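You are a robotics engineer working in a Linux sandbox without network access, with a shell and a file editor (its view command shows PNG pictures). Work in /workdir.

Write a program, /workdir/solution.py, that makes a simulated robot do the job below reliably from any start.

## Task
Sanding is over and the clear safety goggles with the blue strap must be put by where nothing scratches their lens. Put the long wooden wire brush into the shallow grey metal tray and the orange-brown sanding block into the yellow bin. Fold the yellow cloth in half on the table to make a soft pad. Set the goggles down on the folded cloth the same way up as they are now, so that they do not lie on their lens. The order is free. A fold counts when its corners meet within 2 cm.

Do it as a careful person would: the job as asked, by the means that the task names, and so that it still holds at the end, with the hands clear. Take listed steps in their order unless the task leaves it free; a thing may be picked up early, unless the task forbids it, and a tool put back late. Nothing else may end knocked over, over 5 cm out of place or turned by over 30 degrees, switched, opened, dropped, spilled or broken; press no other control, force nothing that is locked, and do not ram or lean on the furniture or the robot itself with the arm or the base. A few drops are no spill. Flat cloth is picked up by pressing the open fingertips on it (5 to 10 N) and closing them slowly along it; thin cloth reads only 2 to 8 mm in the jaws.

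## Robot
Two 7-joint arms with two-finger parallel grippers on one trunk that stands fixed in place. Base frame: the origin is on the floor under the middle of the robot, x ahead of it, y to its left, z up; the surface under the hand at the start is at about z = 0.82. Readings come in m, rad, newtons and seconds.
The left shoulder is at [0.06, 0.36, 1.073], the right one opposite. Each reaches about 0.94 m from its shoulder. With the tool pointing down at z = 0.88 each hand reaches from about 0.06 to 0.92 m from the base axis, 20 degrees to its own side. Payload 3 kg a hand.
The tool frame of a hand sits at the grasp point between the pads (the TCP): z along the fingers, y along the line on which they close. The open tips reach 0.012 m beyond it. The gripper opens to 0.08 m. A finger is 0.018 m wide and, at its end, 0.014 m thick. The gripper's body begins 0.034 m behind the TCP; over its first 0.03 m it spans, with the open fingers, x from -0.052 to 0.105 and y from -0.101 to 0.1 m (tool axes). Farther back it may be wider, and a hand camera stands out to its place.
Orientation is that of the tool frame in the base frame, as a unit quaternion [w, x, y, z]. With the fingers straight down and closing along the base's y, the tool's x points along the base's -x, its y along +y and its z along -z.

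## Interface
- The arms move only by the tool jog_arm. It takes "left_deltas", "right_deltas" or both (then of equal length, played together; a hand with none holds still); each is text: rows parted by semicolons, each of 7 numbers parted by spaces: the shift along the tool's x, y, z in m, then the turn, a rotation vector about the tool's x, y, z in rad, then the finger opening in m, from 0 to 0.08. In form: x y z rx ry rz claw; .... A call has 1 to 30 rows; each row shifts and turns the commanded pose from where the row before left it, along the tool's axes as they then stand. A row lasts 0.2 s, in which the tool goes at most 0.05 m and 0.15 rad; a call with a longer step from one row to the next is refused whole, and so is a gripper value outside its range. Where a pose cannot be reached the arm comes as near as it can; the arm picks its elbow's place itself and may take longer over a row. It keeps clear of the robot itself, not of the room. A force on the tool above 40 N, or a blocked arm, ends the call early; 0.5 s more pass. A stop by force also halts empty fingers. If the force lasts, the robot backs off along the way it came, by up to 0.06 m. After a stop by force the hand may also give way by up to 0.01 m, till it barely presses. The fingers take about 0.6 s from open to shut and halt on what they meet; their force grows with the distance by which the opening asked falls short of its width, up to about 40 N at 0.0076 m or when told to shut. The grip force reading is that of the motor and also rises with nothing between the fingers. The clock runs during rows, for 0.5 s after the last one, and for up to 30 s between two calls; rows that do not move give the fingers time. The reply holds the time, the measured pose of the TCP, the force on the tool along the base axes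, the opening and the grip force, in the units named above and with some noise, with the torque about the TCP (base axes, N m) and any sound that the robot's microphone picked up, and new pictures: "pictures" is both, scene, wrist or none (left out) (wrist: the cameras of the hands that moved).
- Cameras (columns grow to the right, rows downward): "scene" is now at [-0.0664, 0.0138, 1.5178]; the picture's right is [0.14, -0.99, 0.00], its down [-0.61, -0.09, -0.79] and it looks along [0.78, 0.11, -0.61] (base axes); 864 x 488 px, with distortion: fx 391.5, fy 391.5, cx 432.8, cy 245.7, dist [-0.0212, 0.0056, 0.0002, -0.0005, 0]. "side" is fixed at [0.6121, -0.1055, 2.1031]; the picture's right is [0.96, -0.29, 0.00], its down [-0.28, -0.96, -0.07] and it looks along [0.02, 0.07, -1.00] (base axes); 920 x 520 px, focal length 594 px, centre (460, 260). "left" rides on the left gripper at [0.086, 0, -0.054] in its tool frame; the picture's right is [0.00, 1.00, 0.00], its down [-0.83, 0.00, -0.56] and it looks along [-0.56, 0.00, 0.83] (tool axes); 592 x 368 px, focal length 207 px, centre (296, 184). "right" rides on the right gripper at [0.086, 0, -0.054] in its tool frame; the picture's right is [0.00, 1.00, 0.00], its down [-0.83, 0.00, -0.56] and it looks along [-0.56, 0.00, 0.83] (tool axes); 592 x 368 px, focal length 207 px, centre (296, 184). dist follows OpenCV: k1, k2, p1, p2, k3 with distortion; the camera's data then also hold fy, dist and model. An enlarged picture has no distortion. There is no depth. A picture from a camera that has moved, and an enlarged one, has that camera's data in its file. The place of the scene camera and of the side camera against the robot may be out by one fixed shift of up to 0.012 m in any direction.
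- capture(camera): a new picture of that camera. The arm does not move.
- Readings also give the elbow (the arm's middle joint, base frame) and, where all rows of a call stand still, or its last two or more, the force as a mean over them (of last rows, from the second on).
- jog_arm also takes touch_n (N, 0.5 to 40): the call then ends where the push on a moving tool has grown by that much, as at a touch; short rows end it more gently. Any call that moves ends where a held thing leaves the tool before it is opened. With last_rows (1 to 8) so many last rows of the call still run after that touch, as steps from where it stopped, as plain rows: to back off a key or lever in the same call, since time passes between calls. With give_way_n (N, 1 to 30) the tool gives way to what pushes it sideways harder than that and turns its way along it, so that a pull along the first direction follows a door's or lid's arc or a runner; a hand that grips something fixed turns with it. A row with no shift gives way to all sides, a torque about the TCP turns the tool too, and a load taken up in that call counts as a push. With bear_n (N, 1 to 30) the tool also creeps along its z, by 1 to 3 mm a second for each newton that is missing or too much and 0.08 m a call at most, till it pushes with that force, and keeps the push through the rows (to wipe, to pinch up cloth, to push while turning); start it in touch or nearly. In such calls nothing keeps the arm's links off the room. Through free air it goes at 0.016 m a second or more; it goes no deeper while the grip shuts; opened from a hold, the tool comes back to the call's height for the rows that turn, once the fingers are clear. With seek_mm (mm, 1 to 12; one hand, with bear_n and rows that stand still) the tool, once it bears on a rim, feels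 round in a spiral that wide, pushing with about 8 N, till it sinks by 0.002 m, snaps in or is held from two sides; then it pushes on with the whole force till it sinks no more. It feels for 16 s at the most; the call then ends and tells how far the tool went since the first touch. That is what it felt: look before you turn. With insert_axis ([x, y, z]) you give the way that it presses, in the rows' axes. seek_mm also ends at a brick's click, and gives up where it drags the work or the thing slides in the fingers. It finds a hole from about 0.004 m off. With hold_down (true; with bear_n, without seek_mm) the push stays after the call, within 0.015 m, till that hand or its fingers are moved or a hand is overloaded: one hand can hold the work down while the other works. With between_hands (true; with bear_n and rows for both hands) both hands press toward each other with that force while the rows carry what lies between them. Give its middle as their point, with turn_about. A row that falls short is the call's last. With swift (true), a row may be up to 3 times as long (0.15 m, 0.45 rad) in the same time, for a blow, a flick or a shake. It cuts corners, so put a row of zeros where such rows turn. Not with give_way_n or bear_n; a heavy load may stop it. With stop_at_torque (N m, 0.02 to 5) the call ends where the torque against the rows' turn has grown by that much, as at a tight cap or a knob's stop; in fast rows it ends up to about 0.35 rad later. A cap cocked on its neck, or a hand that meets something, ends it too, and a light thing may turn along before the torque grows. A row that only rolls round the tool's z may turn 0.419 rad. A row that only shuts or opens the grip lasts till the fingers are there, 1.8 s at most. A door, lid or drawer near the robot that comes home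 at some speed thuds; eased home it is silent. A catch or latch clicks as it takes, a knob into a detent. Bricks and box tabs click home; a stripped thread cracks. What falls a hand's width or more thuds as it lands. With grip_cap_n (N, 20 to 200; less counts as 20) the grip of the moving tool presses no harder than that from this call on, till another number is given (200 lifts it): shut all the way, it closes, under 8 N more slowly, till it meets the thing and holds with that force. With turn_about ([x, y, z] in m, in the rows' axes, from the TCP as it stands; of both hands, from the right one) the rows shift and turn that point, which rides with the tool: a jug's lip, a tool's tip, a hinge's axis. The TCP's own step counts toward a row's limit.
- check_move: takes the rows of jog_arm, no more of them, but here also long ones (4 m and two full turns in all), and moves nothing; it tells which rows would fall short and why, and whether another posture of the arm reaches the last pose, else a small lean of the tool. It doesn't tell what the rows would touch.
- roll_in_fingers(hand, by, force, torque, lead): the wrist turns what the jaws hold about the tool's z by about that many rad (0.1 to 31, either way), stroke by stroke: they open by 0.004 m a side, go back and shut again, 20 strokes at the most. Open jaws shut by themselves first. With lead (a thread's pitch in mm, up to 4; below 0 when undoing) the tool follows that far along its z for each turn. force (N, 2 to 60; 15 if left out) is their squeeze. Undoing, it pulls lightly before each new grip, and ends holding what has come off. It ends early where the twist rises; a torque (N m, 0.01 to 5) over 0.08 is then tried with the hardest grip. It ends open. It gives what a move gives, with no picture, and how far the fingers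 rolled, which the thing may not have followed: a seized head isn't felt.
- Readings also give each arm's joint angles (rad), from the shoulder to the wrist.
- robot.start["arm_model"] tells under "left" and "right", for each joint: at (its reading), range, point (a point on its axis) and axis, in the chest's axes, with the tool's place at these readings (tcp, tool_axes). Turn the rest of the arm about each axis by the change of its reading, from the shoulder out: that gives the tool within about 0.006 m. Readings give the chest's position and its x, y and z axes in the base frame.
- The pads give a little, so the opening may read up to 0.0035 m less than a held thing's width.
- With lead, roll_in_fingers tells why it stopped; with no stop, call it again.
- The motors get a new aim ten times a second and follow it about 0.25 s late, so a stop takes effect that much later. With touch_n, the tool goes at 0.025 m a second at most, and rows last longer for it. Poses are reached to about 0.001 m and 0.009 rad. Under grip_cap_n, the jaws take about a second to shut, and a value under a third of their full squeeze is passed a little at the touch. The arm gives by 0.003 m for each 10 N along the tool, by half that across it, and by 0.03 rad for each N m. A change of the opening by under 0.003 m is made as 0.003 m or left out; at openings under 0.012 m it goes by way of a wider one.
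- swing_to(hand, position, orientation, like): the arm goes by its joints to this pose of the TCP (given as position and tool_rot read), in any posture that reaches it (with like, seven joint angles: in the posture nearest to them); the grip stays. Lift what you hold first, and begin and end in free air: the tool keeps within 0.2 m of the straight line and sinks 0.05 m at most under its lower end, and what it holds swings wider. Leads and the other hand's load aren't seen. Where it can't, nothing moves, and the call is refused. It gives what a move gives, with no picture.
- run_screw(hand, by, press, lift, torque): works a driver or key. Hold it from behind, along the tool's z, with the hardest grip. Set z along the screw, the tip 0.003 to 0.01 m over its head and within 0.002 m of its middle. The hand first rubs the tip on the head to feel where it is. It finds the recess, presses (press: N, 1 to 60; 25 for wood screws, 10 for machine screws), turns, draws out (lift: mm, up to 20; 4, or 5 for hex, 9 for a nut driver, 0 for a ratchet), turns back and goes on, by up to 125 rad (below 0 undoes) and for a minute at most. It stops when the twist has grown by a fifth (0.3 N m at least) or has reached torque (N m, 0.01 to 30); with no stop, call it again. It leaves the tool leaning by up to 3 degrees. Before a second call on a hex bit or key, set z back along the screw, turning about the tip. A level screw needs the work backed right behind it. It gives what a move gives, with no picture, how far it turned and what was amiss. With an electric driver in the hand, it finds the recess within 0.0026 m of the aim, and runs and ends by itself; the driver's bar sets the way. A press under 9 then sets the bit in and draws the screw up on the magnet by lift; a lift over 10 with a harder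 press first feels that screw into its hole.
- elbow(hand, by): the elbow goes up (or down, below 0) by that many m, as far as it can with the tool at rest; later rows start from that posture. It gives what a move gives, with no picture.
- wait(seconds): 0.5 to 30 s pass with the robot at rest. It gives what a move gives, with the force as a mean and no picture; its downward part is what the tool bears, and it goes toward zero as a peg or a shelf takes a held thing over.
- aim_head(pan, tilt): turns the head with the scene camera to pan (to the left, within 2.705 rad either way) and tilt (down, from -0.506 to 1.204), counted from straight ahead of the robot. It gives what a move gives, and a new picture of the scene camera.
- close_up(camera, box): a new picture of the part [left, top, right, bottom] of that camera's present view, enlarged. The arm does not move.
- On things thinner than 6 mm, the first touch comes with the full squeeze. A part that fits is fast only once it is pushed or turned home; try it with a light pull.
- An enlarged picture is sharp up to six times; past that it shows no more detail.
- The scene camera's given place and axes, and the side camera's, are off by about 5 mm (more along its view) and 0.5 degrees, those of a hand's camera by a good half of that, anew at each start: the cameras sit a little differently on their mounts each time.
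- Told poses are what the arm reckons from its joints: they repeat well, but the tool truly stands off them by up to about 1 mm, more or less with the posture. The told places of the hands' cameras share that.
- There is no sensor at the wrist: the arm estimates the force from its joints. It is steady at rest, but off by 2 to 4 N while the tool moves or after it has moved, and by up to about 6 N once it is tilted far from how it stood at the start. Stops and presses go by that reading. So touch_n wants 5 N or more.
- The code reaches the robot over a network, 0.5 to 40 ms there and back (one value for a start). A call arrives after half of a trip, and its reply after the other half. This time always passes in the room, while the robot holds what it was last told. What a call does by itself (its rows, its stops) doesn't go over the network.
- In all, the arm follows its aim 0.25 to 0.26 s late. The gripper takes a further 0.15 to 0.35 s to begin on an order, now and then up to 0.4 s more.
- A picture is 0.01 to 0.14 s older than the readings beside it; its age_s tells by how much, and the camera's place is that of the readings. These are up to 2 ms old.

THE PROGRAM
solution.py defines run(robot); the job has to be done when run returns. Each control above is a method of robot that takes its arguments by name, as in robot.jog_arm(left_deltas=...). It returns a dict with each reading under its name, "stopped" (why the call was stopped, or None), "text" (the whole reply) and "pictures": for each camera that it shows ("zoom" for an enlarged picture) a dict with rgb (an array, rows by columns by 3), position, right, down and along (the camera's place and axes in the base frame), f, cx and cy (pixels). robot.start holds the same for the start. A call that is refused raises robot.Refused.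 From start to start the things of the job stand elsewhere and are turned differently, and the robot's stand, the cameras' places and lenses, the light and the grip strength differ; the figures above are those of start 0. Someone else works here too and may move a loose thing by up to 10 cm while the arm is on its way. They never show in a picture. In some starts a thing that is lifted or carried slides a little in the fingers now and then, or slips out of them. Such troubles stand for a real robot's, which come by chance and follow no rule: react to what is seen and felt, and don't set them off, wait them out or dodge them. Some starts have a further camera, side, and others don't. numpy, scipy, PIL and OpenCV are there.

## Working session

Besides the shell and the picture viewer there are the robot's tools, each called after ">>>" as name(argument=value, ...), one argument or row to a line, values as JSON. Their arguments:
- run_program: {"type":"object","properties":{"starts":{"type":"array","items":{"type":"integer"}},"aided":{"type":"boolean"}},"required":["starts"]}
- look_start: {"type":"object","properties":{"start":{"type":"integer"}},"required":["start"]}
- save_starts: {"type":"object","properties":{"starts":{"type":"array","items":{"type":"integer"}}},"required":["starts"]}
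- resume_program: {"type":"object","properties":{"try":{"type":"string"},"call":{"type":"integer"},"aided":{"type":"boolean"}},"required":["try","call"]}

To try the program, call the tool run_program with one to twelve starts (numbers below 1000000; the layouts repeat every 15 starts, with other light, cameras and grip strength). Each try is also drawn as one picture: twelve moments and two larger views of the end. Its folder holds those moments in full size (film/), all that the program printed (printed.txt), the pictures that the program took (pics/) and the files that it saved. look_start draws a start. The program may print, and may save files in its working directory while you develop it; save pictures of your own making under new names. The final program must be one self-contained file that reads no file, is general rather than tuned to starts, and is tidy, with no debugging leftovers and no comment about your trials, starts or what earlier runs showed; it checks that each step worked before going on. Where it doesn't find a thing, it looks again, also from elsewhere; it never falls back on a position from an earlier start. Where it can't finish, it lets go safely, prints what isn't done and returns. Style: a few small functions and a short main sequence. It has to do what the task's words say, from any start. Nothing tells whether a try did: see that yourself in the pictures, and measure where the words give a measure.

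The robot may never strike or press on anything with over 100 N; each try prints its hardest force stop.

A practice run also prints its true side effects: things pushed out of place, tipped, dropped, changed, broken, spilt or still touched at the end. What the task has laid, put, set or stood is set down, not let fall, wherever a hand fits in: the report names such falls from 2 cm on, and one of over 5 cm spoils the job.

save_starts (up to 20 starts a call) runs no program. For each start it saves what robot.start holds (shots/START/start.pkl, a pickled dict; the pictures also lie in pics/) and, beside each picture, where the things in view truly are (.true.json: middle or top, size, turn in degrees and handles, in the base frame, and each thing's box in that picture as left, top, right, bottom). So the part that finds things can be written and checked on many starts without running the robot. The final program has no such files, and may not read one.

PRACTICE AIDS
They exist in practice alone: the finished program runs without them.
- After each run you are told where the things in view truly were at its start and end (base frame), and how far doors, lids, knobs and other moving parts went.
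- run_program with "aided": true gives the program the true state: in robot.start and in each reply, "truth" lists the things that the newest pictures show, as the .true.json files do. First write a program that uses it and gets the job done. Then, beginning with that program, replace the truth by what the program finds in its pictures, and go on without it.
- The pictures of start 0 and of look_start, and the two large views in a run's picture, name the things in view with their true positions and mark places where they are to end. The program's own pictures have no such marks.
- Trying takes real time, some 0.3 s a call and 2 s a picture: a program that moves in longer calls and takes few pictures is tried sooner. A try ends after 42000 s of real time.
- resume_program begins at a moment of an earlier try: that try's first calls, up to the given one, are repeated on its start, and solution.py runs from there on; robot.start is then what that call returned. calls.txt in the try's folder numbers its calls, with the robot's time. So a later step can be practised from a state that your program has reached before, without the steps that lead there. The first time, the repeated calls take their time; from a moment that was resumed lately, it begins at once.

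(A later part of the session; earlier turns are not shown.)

>>> run_program(
  starts=[15,16,17,18,19,20,22,23],
  aided=true,
)

```text
start 15: the program ran to its end; ended at 22 s after 10 calls; force stops 0; side effects: none; picture: runs/009_start15/film.png
truly, at the start (base frame, m): wire brush middle [0.852, 0.223, 0.839], turned 51.0 degrees; silver plug tray top [0.644, -0.3, 0.824], turned 90.0 degrees; sanding block middle [0.88, -0.091, 0.837], turned -30.0 degrees; parts bin middle [0.896, -0.365, 0.87], turned -157.0 degrees; polishing cloth middle [0.599, 0.032, 0.821], its own corners [[0.732, -0.105, 0.821], [0.736, 0.156, 0.821], [0.473, 0.163, 0.821], [0.469, -0.098, 0.821]], 100% lying open; body repair table top top [0.71, -0.2, 0.82], turned 90.0 degrees; safety goggles middle [0.609, 0.33, 0.857], turned 111.0 degrees; plug tray middle [0.644, -0.3, 0.837], turned 90.0 degrees
truly, at the end (base frame, m): wire brush middle [0.852, 0.223, 0.839], turned 51.0 degrees; silver plug tray top [0.644, -0.3, 0.824], turned 90.0 degrees; sanding block middle [0.88, -0.091, 0.837], turned -30.0 degrees; parts bin middle [0.896, -0.365, 0.87], turned -157.0 degrees; polishing cloth middle [0.649, 0.034, 0.823], its own corners [[0.587, -0.099, 0.821], [0.595, 0.161, 0.821], [0.589, 0.163, 0.823], [0.587, -0.096, 0.822]], 54% lying open; body repair table top top [0.71, -0.2, 0.82], turned 90.0 degrees; safety goggles middle [0.609, 0.33, 0.857], turned 111.0 degrees; plug tray middle [0.644, -0.3, 0.837], turned 90.0 degrees; wheel weight middle [0.86, -0.293, 0.827], turned -145.0 degrees; wheel weight middle [0.905, -0.267, 0.827], turned -146.0 degrees; wheel weight middle [0.881, -0.33, 0.827], turned -156.0 degrees; wheel weight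 middle [0.923, -0.31, 0.827], turned -169.0 degrees; felt pad middle [0.9, 0.43, 0.84], turned -180.0 degrees
st 0 w 0.06
closed [-25. -24.  28.  31.] gap [207. 211.] 0.841 0.86 [0.0026, 0.0026] [-0.2, -0.6]
lift [-245. -240.   22.   13.] gap [8. 3.] 0.97 0.11 [0.0026, 0.0026] [-1.7, 2.1]
up [-145. -141.  116.  118.] gap [3. 7.] 0.842 0.54 [0.08, 0.08] [-0.7, 0.5]

start 16: the program ran to its end; ended at 21 s after 10 calls; force stops 0; side effects: none; picture: runs/009_start16/film.png
truly, at the start (base frame, m): wire brush middle [0.892, 0.23, 0.839], turned -37.0 degrees; silver plug tray top [0.665, -0.3, 0.824], turned 90.0 degrees; sanding block middle [0.83, 0.042, 0.837], turned 47.0 degrees; parts bin middle [0.888, -0.324, 0.87], turned 28.0 degrees; polishing cloth middle [0.599, 0.032, 0.821], its own corners [[0.732, -0.105, 0.821], [0.736, 0.156, 0.821], [0.473, 0.163, 0.821], [0.469, -0.098, 0.821]], 100% lying open; body repair table top top [0.71, -0.2, 0.82], turned 90.0 degrees; safety goggles middle [0.661, 0.373, 0.857], turned -26.0 degrees; plug tray middle [0.665, -0.3, 0.837], turned 90.0 degrees
truly, at the end (base frame, m): wire brush middle [0.892, 0.23, 0.839], turned -37.0 degrees; silver plug tray top [0.665, -0.3, 0.824], turned 90.0 degrees; sanding block middle [0.83, 0.042, 0.837], turned 47.0 degrees; parts bin middle [0.888, -0.324, 0.87], turned 28.0 degrees; polishing cloth middle [0.649, 0.029, 0.823], its own corners [[0.592, -0.105, 0.821], [0.591, 0.156, 0.821], [0.589, 0.155, 0.823], [0.588, -0.1, 0.822]], 55% lying open; body repair table top top [0.71, -0.2, 0.82], turned 90.0 degrees; safety goggles middle [0.661, 0.373, 0.857], turned -26.0 degrees; plug tray middle [0.665, -0.3, 0.837], turned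 90.0 degrees; wheel weight middle [0.866, -0.381, 0.827], turned 16.0 degrees; felt pad middle [0.9, 0.43, 0.84], turned -180.0 degrees; wheel weight middle [0.906, -0.357, 0.827], turned 29.0 degrees; wheel weight middle [0.888, -0.422, 0.827], turned 39.0 degrees; wheel weight middle [0.931, -0.392, 0.827], turned 40.0 degrees
st 0.002 w 0.06
closed [-23. -27.  27.  31.] gap [209. 209.] 0.841 0.88 [0.006, 0.0026] [-0.9, 1.0]
lift [-219. -228.   20.   16.] gap [28. 15.] 0.97 0.16 [0.0026, 0.0026] [-0.5, 1.9]
up [-140. -145.  116.  119.] gap [6. 3.] 0.842 0.55 [0.0799, 0.0797] [0.0, -0.9]

start 17: the program ran to its end; ended at 23 s after 10 calls; force stops 0; side effects: none; picture: runs/009_start17/film.png
truly, at the start (base frame, m): wire brush middle [0.834, 0.076, 0.839], turned -35.0 degrees; silver plug tray top [0.527, -0.4, 0.824], turned 90.0 degrees; sanding block middle [0.744, -0.091, 0.837], turned 70.0 degrees; parts bin middle [0.756, -0.341, 0.87], turned -137.0 degrees; polishing cloth middle [0.499, -0.069, 0.821], its own corners [[0.632, -0.205, 0.821], [0.636, 0.055, 0.821], [0.373, 0.062, 0.821], [0.369, -0.198, 0.821]], 100% lying open; body repair table top top [0.61, -0.3, 0.82], turned 90.0 degrees; safety goggles middle [0.538, 0.246, 0.857], turned -113.0 degrees; wheel weight middle [0.697, -0.286, 0.827], turned -125.0 degrees; wheel weight middle [0.731, -0.246, 0.827], turned -126.0 degrees; wheel weight middle [0.73, -0.313, 0.827], turned -136.0 degrees; plug tray middle [0.527, -0.4, 0.837], turned 90.0 degrees; wheel weight middle [0.762, -0.28, 0.827], turned -148.0 degrees
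truly, at the end (base frame, m): wire brush middle [0.834, 0.076, 0.839], turned -35.0 degrees; silver plug tray top [0.527, -0.4, 0.824], turned 90.0 degrees; sanding block middle [0.744, -0.091, 0.837], turned 70.0 degrees; parts bin middle [0.756, -0.341, 0.87], turned -137.0 degrees; polishing cloth middle [0.55, -0.063, 0.823], its own corners [[0.496, -0.198, 0.821], [0.487, 0.062, 0.821], [0.487, 0.061, 0.823], [0.493, -0.193, 0.822]], 52% lying open; body repair table top top [0.61, -0.3, 0.82], turned 90.0 degrees; safety goggles middle [0.538, 0.246, 0.857], turned -113.0 degrees; wheel weight middle [0.697, -0.286, 0.827], turned -125.0 degrees; plug tray middle [0.527, -0.4, 0.837], turned 90.0 degrees; wheel weight middle [0.731, -0.246, 0.827], turned -126.0 degrees; wheel weight middle [0.73, -0.313, 0.827], turned -136.0 degrees; wheel weight middle [0.762, -0.28, 0.827], turned -148.0 degrees; felt pad middle [0.8, 0.33, 0.84], turned -180.0 degrees
st 0.004 w 0.06
closed [-24. -28.  24.  31.] gap [208. 211.] 0.841 0.86 [0.0029, 0.0026] [-1.4, 1.0]
lift [-230. -241.   19.   23.] gap [12.  6.] 0.971 0.12 [0.0029, 0.0026] [-7.6, 7.2]
up [-136. -149.  114.  124.] gap [6. 2.] 0.841 0.52 [0.0799, 0.0799] [0.1, -0.7]

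start 18: the program ran to its end; ended at 22 s after 10 calls; force stops 0; side effects: none; picture: runs/009_start18/film.png
truly, at the start (base frame, m): wire brush middle [0.829, 0.208, 0.839], turned 75.0 degrees; silver plug tray top [0.5, -0.275, 0.824], turned 90.0 degrees; sanding block middle [0.871, -0.073, 0.837], turned 163.0 degrees; parts bin middle [0.784, -0.283, 0.87], turned -79.0 degrees; polishing cloth middle [0.549, 0.082, 0.821], its own corners [[0.682, -0.055, 0.821], [0.686, 0.206, 0.821], [0.423, 0.213, 0.821], [0.419, -0.048, 0.821]], 100% lying open; body repair table top top [0.66, -0.15, 0.82], turned 90.0 degrees; safety goggles middle [0.533, 0.397, 0.857], turned 134.0 degrees; plug tray middle [0.5, -0.275, 0.837], turned 90.0 degrees; wheel weight middle [0.691, -0.253, 0.827], turned -69.0 degrees; wheel weight middle [0.736, -0.245, 0.827], turned -91.0 degrees; wheel weight middle [0.706, -0.303, 0.827], turned -67.0 degrees; wheel weight middle [0.747, -0.29, 0.827], turned -78.0 degrees
truly, at the end (base frame, m): wire brush middle [0.829, 0.208, 0.839], turned 75.0 degrees; silver plug tray top [0.5, -0.275, 0.824], turned 90.0 degrees; sanding block middle [0.871, -0.073, 0.837], turned 163.0 degrees; parts bin middle [0.784, -0.283, 0.87], turned -79.0 degrees; polishing cloth middle [0.597, 0.082, 0.823], its own corners [[0.537, -0.052, 0.821], [0.542, 0.208, 0.821], [0.537, 0.211, 0.823], [0.535, -0.048, 0.822]], 56% lying open; body repair table top top [0.66, -0.15, 0.82], turned 90.0 degrees; safety goggles middle [0.533, 0.397, 0.857], turned 134.0 degrees; wheel weight middle [0.691, -0.253, 0.827], turned -69.0 degrees; plug tray middle [0.5, -0.275, 0.837], turned 90.0 degrees; wheel weight middle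 [0.736, -0.245, 0.827], turned -91.0 degrees; wheel weight middle [0.706, -0.303, 0.827], turned -67.0 degrees; wheel weight middle [0.747, -0.29, 0.827], turned -78.0 degrees; felt pad middle [0.85, 0.48, 0.84], turned -180.0 degrees
st 0 w 0.075
closed [-26. -27.  26.  30.] gap [207. 210.] 0.842 0.84 [0.0024, 0.0024] [0.8, 0.6]
lift [-240. -244.   13.   19.] gap [8. 6.] 0.971 0.1 [0.0024, 0.0024] [1.1, 0.2]
up [-145. -144.  114.  116.] gap [5. 6.] 0.842 0.56 [0.0799, 0.0799] [0.3, -0.9]

start 19: the program ran to its end; ended at 22 s after 10 calls; force stops 0; side effects: none; picture: runs/009_start19/film.png
truly, at the start (base frame, m): wire brush middle [0.853, 0.219, 0.839], turned 27.0 degrees; silver plug tray top [0.617, -0.25, 0.824], turned 90.0 degrees; sanding block middle [0.762, 0.037, 0.837], turned 141.0 degrees; parts bin middle [0.828, -0.401, 0.87], turned -20.0 degrees; polishing cloth middle [0.549, 0.082, 0.821], its own corners [[0.682, -0.055, 0.821], [0.686, 0.206, 0.821], [0.423, 0.213, 0.821], [0.419, -0.048, 0.821]], 100% lying open; body repair table top top [0.66, -0.15, 0.82], turned 90.0 degrees; safety goggles middle [0.459, 0.414, 0.857], turned -143.0 degrees; plug tray middle [0.617, -0.25, 0.837], turned 90.0 degrees; felt pad middle [0.85, 0.48, 0.84], turned -180.0 degrees
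truly, at the end (base frame, m): wire brush middle [0.853, 0.219, 0.839], turned 27.0 degrees; silver plug tray top [0.617, -0.25, 0.824], turned 90.0 degrees; sanding block middle [0.762, 0.037, 0.837], turned 141.0 degrees; parts bin middle [0.828, -0.401, 0.87], turned -20.0 degrees; polishing cloth middle [0.599, 0.085, 0.823], its own corners [[0.539, -0.048, 0.821], [0.545, 0.213, 0.821], [0.539, 0.211, 0.822], [0.536, -0.045, 0.822]], 53% lying open; body repair table top top [0.66, -0.15, 0.82], turned 90.0 degrees; safety goggles middle [0.459, 0.414, 0.857], turned -143.0 degrees; plug tray middle [0.617, -0.25, 0.837], turned 90.0 degrees; felt pad middle [0.85, 0.48, 0.84], turned -180.0 degrees; wheel weight middle [0.771, -0.423, 0.827], turned -32.0 degrees; wheel weight middle [0.755, -0.466, 0.827], turned -9.0 degrees; wheel weight middle [0.816, -0.437, 0.827], turned -19.0 degrees
st 0.002 w 0.075
closed [-27. -32.  25.  31.] gap [205. 206.] 0.842 0.84 [0.0065, 0.0027] [-1.1, 1.7]
lift [-245. -238.   19.   10.] gap [10.  6.] 0.97 0.12 [0.0027, 0.0027] [-0.2, -0.2]
up [-143. -141.  116.  117.] gap [4. 6.] 0.842 0.53 [0.0802, 0.0802] [-0.7, 0.0]

start 20: the program ran to its end; ended at 20 s after 10 calls; force stops 0; side effects: none; picture: runs/009_start20/film.png
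truly, at the start (base frame, m): wire brush middle [0.814, 0.205, 0.839], turned 26.0 degrees; silver plug tray top [0.57, -0.25, 0.824], turned 90.0 degrees; sanding block middle [0.775, 0.046, 0.837], turned -51.0 degrees; parts bin middle [0.766, -0.483, 0.87], turned -84.0 degrees; polishing cloth middle [0.549, 0.082, 0.821], its own corners [[0.682, -0.055, 0.821], [0.686, 0.206, 0.821], [0.423, 0.213, 0.821], [0.419, -0.048, 0.821]], 100% lying open; body repair table top top [0.66, -0.15, 0.82], turned 90.0 degrees; safety goggles middle [0.455, 0.379, 0.857], turned 147.0 degrees; plug tray middle [0.57, -0.25, 0.837], turned 90.0 degrees; wheel weight middle [0.728, -0.487, 0.827], turned -83.0 degrees; wheel weight middle [0.687, -0.497, 0.827], turned -72.0 degrees
truly, at the end (base frame, m): wire brush middle [0.814, 0.205, 0.839], turned 26.0 degrees; silver plug tray top [0.57, -0.25, 0.824], turned 90.0 degrees; sanding block middle [0.775, 0.046, 0.837], turned -51.0 degrees; parts bin middle [0.766, -0.483, 0.87], turned -84.0 degrees; polishing cloth middle [0.569, 0.144, 0.829], its own corners [[0.653, 0.095, 0.821], [0.569, 0.247, 0.821], [0.591, 0.28, 0.821], [0.436, 0.077, 0.821]], 58% lying open; body repair table top top [0.66, -0.15, 0.82], turned 90.0 degrees; safety goggles middle [0.455, 0.379, 0.857], turned 147.0 degrees; plug tray middle [0.57, -0.25, 0.837], turned 90.0 degrees; felt pad middle [0.85, 0.48, 0.84], turned -180.0 degrees
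st 0.004 w 0.075
closed [-22. -24.  28.  39.] gap [202. 211.] 0.842 0.87 [0.0026, 0.0077] [-1.6, -0.4]
   stopped: stopped in row 3 (right hand): the held thing left the tool; the commanded pose is now the measured one
lift [-18. -38.  43.  22.] gap [223. 182.] 0.879 0.84 [0.0026, 0.0] [2.1, 0.0]
up [ -29. -117.  168.   17.] gap [218.  40.] 0.863 0.58 [0.0797, 0.0801] [-0.7, -0.7]

start 22: the program ran to its end; ended at 22 s after 10 calls; force stops 0; side effects: none; picture: runs/009_start22/film.png
truly, at the start (base frame, m): wire brush middle [0.742, 0.141, 0.839], turned -73.0 degrees; silver plug tray top [0.45, -0.246, 0.824], turned 90.0 degrees; sanding block middle [0.618, -0.112, 0.837], turned 77.0 degrees; parts bin middle [0.829, -0.351, 0.87], turned 69.0 degrees; polishing cloth middle [0.499, 0.131, 0.821], its own corners [[0.632, -0.005, 0.821], [0.636, 0.255, 0.821], [0.373, 0.262, 0.821], [0.369, 0.002, 0.821]], 100% lying open; body repair table top top [0.61, -0.1, 0.82], turned 90.0 degrees; safety goggles middle [0.503, 0.469, 0.857], turned -156.0 degrees
truly, at the end (base frame, m): wire brush middle [0.742, 0.141, 0.839], turned -73.0 degrees; silver plug tray top [0.45, -0.246, 0.824], turned 90.0 degrees; sanding block middle [0.618, -0.112, 0.837], turned 77.0 degrees; parts bin middle [0.829, -0.351, 0.87], turned 69.0 degrees; polishing cloth middle [0.549, 0.127, 0.823], its own corners [[0.489, -0.006, 0.821], [0.491, 0.254, 0.821], [0.489, 0.253, 0.822], [0.487, -0.002, 0.822]], 54% lying open; body repair table top top [0.61, -0.1, 0.82], turned 90.0 degrees; safety goggles middle [0.503, 0.469, 0.857], turned -156.0 degrees; plug tray middle [0.45, -0.246, 0.837], turned 90.0 degrees; felt pad middle [0.8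, 0.53, 0.84], turned -180.0 degrees
st 0.002 w 0.06
closed [-24. -26.  26.  32.] gap [207. 211.] 0.841 0.86 [0.0025, 0.0025] [-0.7, 2.3]
lift [-244. -236.   22.   16.] gap [7. 7.] 0.972 0.12 [0.0025, 0.0025] [-6.6, 5.1]
up [-143. -145.  116.  118.] gap [5. 2.] 0.841 0.54 [0.08, 0.08] [-2.2, 1.6]

start 23: the program ran to its end; ended at 22 s after 10 calls; force stops 0; side effects: none; picture: runs/009_start23/film.png
truly, at the start (base frame, m): wire brush middle [0.737, 0.155, 0.839], turned -39.0 degrees; silver plug tray top [0.581, -0.2, 0.824], turned 90.0 degrees; sanding block middle [0.743, -0.036, 0.837], turned -134.0 degrees; parts bin middle [0.784, -0.284, 0.87], turned -177.0 degrees; polishing cloth middle [0.499, 0.131, 0.821], its own corners [[0.632, -0.005, 0.821], [0.636, 0.255, 0.821], [0.373, 0.262, 0.821], [0.369, 0.002, 0.821]], 100% lying open; body repair table top top [0.61, -0.1, 0.82], turned 90.0 degrees; safety goggles middle [0.595, 0.431, 0.857], turned -178.0 degrees; plug tray middle [0.581, -0.2, 0.837], turned 90.0 degrees; wheel weight middle [0.774, -0.204, 0.827], turned -165.0 degrees; wheel weight middle [0.781, -0.246, 0.827], turned -176.0 degrees; felt pad middle [0.8, 0.53, 0.84], turned -180.0 degrees
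truly, at the end (base frame, m): wire brush middle [0.737, 0.155, 0.839], turned -39.0 degrees; silver plug tray top [0.581, -0.2, 0.824], turned 90.0 degrees; sanding block middle [0.743, -0.036, 0.837], turned -134.0 degrees; parts bin middle [0.784, -0.284, 0.87], turned -177.0 degrees; polishing cloth middle [0.548, 0.138, 0.823], its own corners [[0.487, 0.005, 0.821], [0.493, 0.266, 0.821], [0.49, 0.264, 0.822], [0.484, 0.011, 0.822]], 52% lying open; body repair table top top [0.61, -0.1, 0.82], turned 90.0 degrees; safety goggles middle [0.595, 0.431, 0.857], turned -178.0 degrees; plug tray middle [0.581, -0.2, 0.837], turned 90.0 degrees; wheel weight middle [0.774, -0.204, 0.827], turned -165.0 degrees; wheel weight middle [0.781, -0.246, 0.827], turned -176.0 degrees; wheel weight middle [0.825, -0.195, 0.827], turned -166.0 degrees; felt pad middle [0.8, 0.53, 0.84], turned -180.0 degrees; wheel weight middle [0.828, -0.241, 0.827], turned 172.0 degrees
st 0.004 w 0.06
closed [-27. -24.  28.  29.] gap [207. 211.] 0.842 0.86 [0.0025, 0.0028] [1.2, 1.2]
lift [-244. -236.   22.   12.] gap [9. 8.] 0.972 0.12 [0.0025, 0.0025] [-11.0, 8.9]
up [-145. -143.  117.  115.] gap [7. 4.] 0.842 0.52 [0.0796, 0.08] [-2.5, 1.2]
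```

```bash
cd /workdir && ls && cat dev/lib.py && cat solution.py
```

```text
dev
pics
runs
shots
solution.py
start0
import numpy as np, cv2
from scipy.spatial.transform import Rotation as Rot, Slerp
HANDS=('left','right')
def q2R(q): return Rot.from_quat([q[1],q[2],q[3],q[0]]).as_matrix()
def R2q(R):
    x,y,z,w=Rot.from_matrix(R).as_quat(); return [float(w),float(x),float(y),float(z)]
def rx(a): return Rot.from_rotvec([a,0,0]).as_matrix()
def ry(a): return Rot.from_rotvec([0,a,0]).as_matrix()
def rz(a): return Rot.from_rotvec([0,0,a]).as_matrix()
DOWN=np.diag([-1.,1,-1])
def down(yaw=0,pitch=0,roll=0):
    """yaw 0: camera toward the robot. pitch>0: fingers point away from the camera side (camera sinks)"""
    return rz(yaw)@DOWN@ry(-pitch)@rx(roll)
D=np.radians
class Bot:
    def __init__(s,robot):
        s.r=robot; s.last=robot.start; s.claw={h:robot.start[h+'_grip_width'] for h in HANDS}; s.truth={}
        s.note(robot.start)
    def note(s,r):
        if 'left_position' in r: s.last=r
        for t in r.get('truth',[]) or []: s.truth[t['name']]=t
        return r
    def pose(s,h): return np.array(s.last[h+'_position']),q2R(s.last[h+'_tool_rot'])
    def rows(s,h,way,n_each):
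        p,R=s.pose(h); out=[]; c0=s.claw[h]
        for (p1,R1,c),n in zip(way,n_each):
            c=c0 if c is None else c
            p0,R0=p,R; rv=Rot.from_matrix(R0.T@R1).as_rotvec()
            for k in range(1,n+1):
                pk=p0+(np.array(p1)-p0)*k/n; Rk=R0@Rot.from_rotvec(rv*k/n).as_matrix()
                out.append(np.r_[R.T@(pk-p),rv/n,np.clip(c0+(c-c0)*k/n,0,0.08)]); p,R=pk,Rk
            c0=c
        s.claw[h]=c0
        return out
    def move(s,ways,step=0.04,turn=0.12,nmin=1,hold=0,**kw):
        hs=list(ways); m=len(ways[hs[0]]); ns=[nmin]*m
        for h in hs:
            p,R=s.pose(h)
            for i,(p1,R1,c) in enumerate(ways[h]):
                ns[i]=max(ns[i],int(np.ceil(np.linalg.norm(np.array(p1)-p)/step)),int(np.ceil(Rot.from_matrix(R.T@R1).magnitude()/turn))); p,R=np.array(p1),R1
        rows={h:s.rows(h,ways[h],ns) for h in hs}
        for h in hs: rows[h]+=[np.r_[np.zeros(6),s.claw[h]]]*hold
        n=len(rows[hs[0]]); pics=kw.pop('pictures',None)
        for i in range(0,n,30):
            a={h+'_deltas':'; '.join(' '.join('%.5f'%v for v in r) for r in rows[h][i:i+30]) for h in hs}
            if pics and i+30>=n: a['pictures']=pics
            r=s.note(s.r.jog_arm(**a,**kw))
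            if r['stopped']: print('   stopped:',r['stopped']); break
        return r
    def go(s,h,p,R=None,claw=None,**kw):
        return s.move({h:[(p,s.pose(h)[1] if R is None else R,claw)]},**kw)
    def state(s,tag=''):
        print(tag,'t',s.last['t'],*[f"| {h[0]} {s.last[h+'_position']} F {s.last[h+'_ft_force']} w {s.last[h+'_grip_width']} g {s.last[h+'_gripper_force']}" for h in HANDS])
    def zoom(s,cam,pic,X,half):
        u,v=proj(pic,X); H,W=pic['rgb'].shape[:2]; hw=half*W/H
        u=min(max(u,hw),W-hw); v=min(max(v,half),H-half)
        return s.note(s.r.close_up(camera=cam,box=[int(u-hw),int(v-half),int(u+hw),int(v+half)]))['pictures']['zoom']
def proj(p,X):
    d=np.array(X,float)-p['position']
    return np.stack([d@p['right'],d@p['down']],-1)/(d@p['along'])[...,None]*p['f']+[p['cx'],p['cy']]
def back(p,uv,z):
    uv=np.array(uv,float); d=((uv[...,0]-p['cx'])/p['f'])[...,None]*p['right']+((uv[...,1]-p['cy'])/p['f'])[...,None]*p['down']+np.array(p['along'])
    return p['position']+d*((z-p['position'][2])/d[...,2])[...,None]
def layout(robot):
    import pickle
    for s in range(15):
        d=pickle.load(open(f'/workdir/shots/{s}/start.pkl','rb'))
        if np.allclose(d['left_position'],robot.start['left_position'],atol=0.003): return s
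def load(f):
    import json
    p=json.load(open(f+'.json')); p={k:np.array(v) if isinstance(v,list) else v for k,v in p.items()}; p['rgb']=cv2.imread(f+'.png')[...,::-1]; return p
def layout(robot):
    G=[(0.609,0.33),(0.661,0.373),(0.538,0.246),(0.533,0.397),(0.459,0.414),(0.455,0.379),(0.51,0.365),(0.503,0.469),(0.595,0.431),(0.582,0.337),(0.52,0.484),(0.64,0.264),(0.518,0.402),(0.556,0.281),(0.521,0.272)]
    g=[t for t in robot.start['truth'] if t['name']=='safety goggles'][0]['centre'][:2]
    return int(np.argmin(np.linalg.norm(np.array(G)-g,axis=1)))
import sys; sys.path.insert(0,'/workdir/dev')
from lib import *
import time
def run(robot):
    b=Bot(robot); t0=time.time(); lay=layout(robot); rng=np.random.default_rng(lay+100)
    sc=robot.start['pictures']['scene']
    C=np.array(b.truth['polishing cloth']['own_corners']); fr,fl,nl,nr=C
    def look(tag):
        b.zoom('scene',sc,C.mean(0)+[0,0,0.03],60)
        t=b.truth['polishing cloth']; c=np.array(t['own_corners'])
        print(tag,np.round((c-C)[:,0]*1000),'gap',np.round(1000*np.linalg.norm((c[:2]-c[[3,2]]),axis=1)),t['top_z'],t['lies_open'],[b.last[h+'_grip_width'] for h in HANDS],[b.last[h+'_ft_force'][1] for h in HANDS])
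    up=np.array([0,0,1.]); X=np.array([1.,0,0]); Y={'left':np.array([0,1.,0]),'right':np.array([0,-1.,0])}
    st=[0,0.002,0.004][lay%3]; iy=0.025; n=10; w=[0.06,0.075][lay//3%2]
    print('st',st,'w',w)
    R={'left':down(D(-90)),'right':down(D(90))}
    P={'left':(fl+nl)/2+[0,-iy,0],'right':(fr+nr)/2+[0,iy,0]}
    for h in HANDS: P[h][:2]+=rng.uniform(-0.003,0.003,2)
    b.move({h:[(P[h]+up*0.15,R[h],w),(P[h]+up*0.016,R[h],w)] for h in HANDS})
    r=b.move({h:[(b.pose(h)[0],b.pose(h)[1],w)] for h in HANDS},nmin=5,bear_n=8)
    rows='; '.join(f'0 0 0 0 0 {0.003*(-1)**k} {w*(1-k/n):.4f}' for k in range(1,n+1))+'; 0 0 0 0 0 0 0'
    r=b.note(robot.jog_arm(left_deltas=rows,right_deltas=rows,bear_n=8,pictures='wrist')); b.claw={h:0 for h in HANDS}
    look('closed')
    P={h:P[h]+Y[h]*st for h in HANDS}
    b.move({h:[(P[h]+up*0.145,R[h],0.0),(P[h]+up*0.145-X*0.11,R[h],0.0)] for h in HANDS},step=0.015,hold=4,pictures='wrist')
    look('lift')
    b.move({h:[(P[h]+up*z+X*x,R[h],0.0) for x,z in ((-0.09,0.125),(-0.03,0.104),(0.03,0.064),(0.075,0.03),(0.09,0.024))] for h in HANDS},step=0.012,pictures='wrist')
    b.move({h:[(b.pose(h)[0],R[h],0.05)] for h in HANDS},nmin=1)
    b.move({h:[(b.pose(h)[0]+up*0.12+Y[h]*0.05-X*0.045,R[h],0.08)] for h in HANDS},step=0.03,pictures='wrist')
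    look('up')
```

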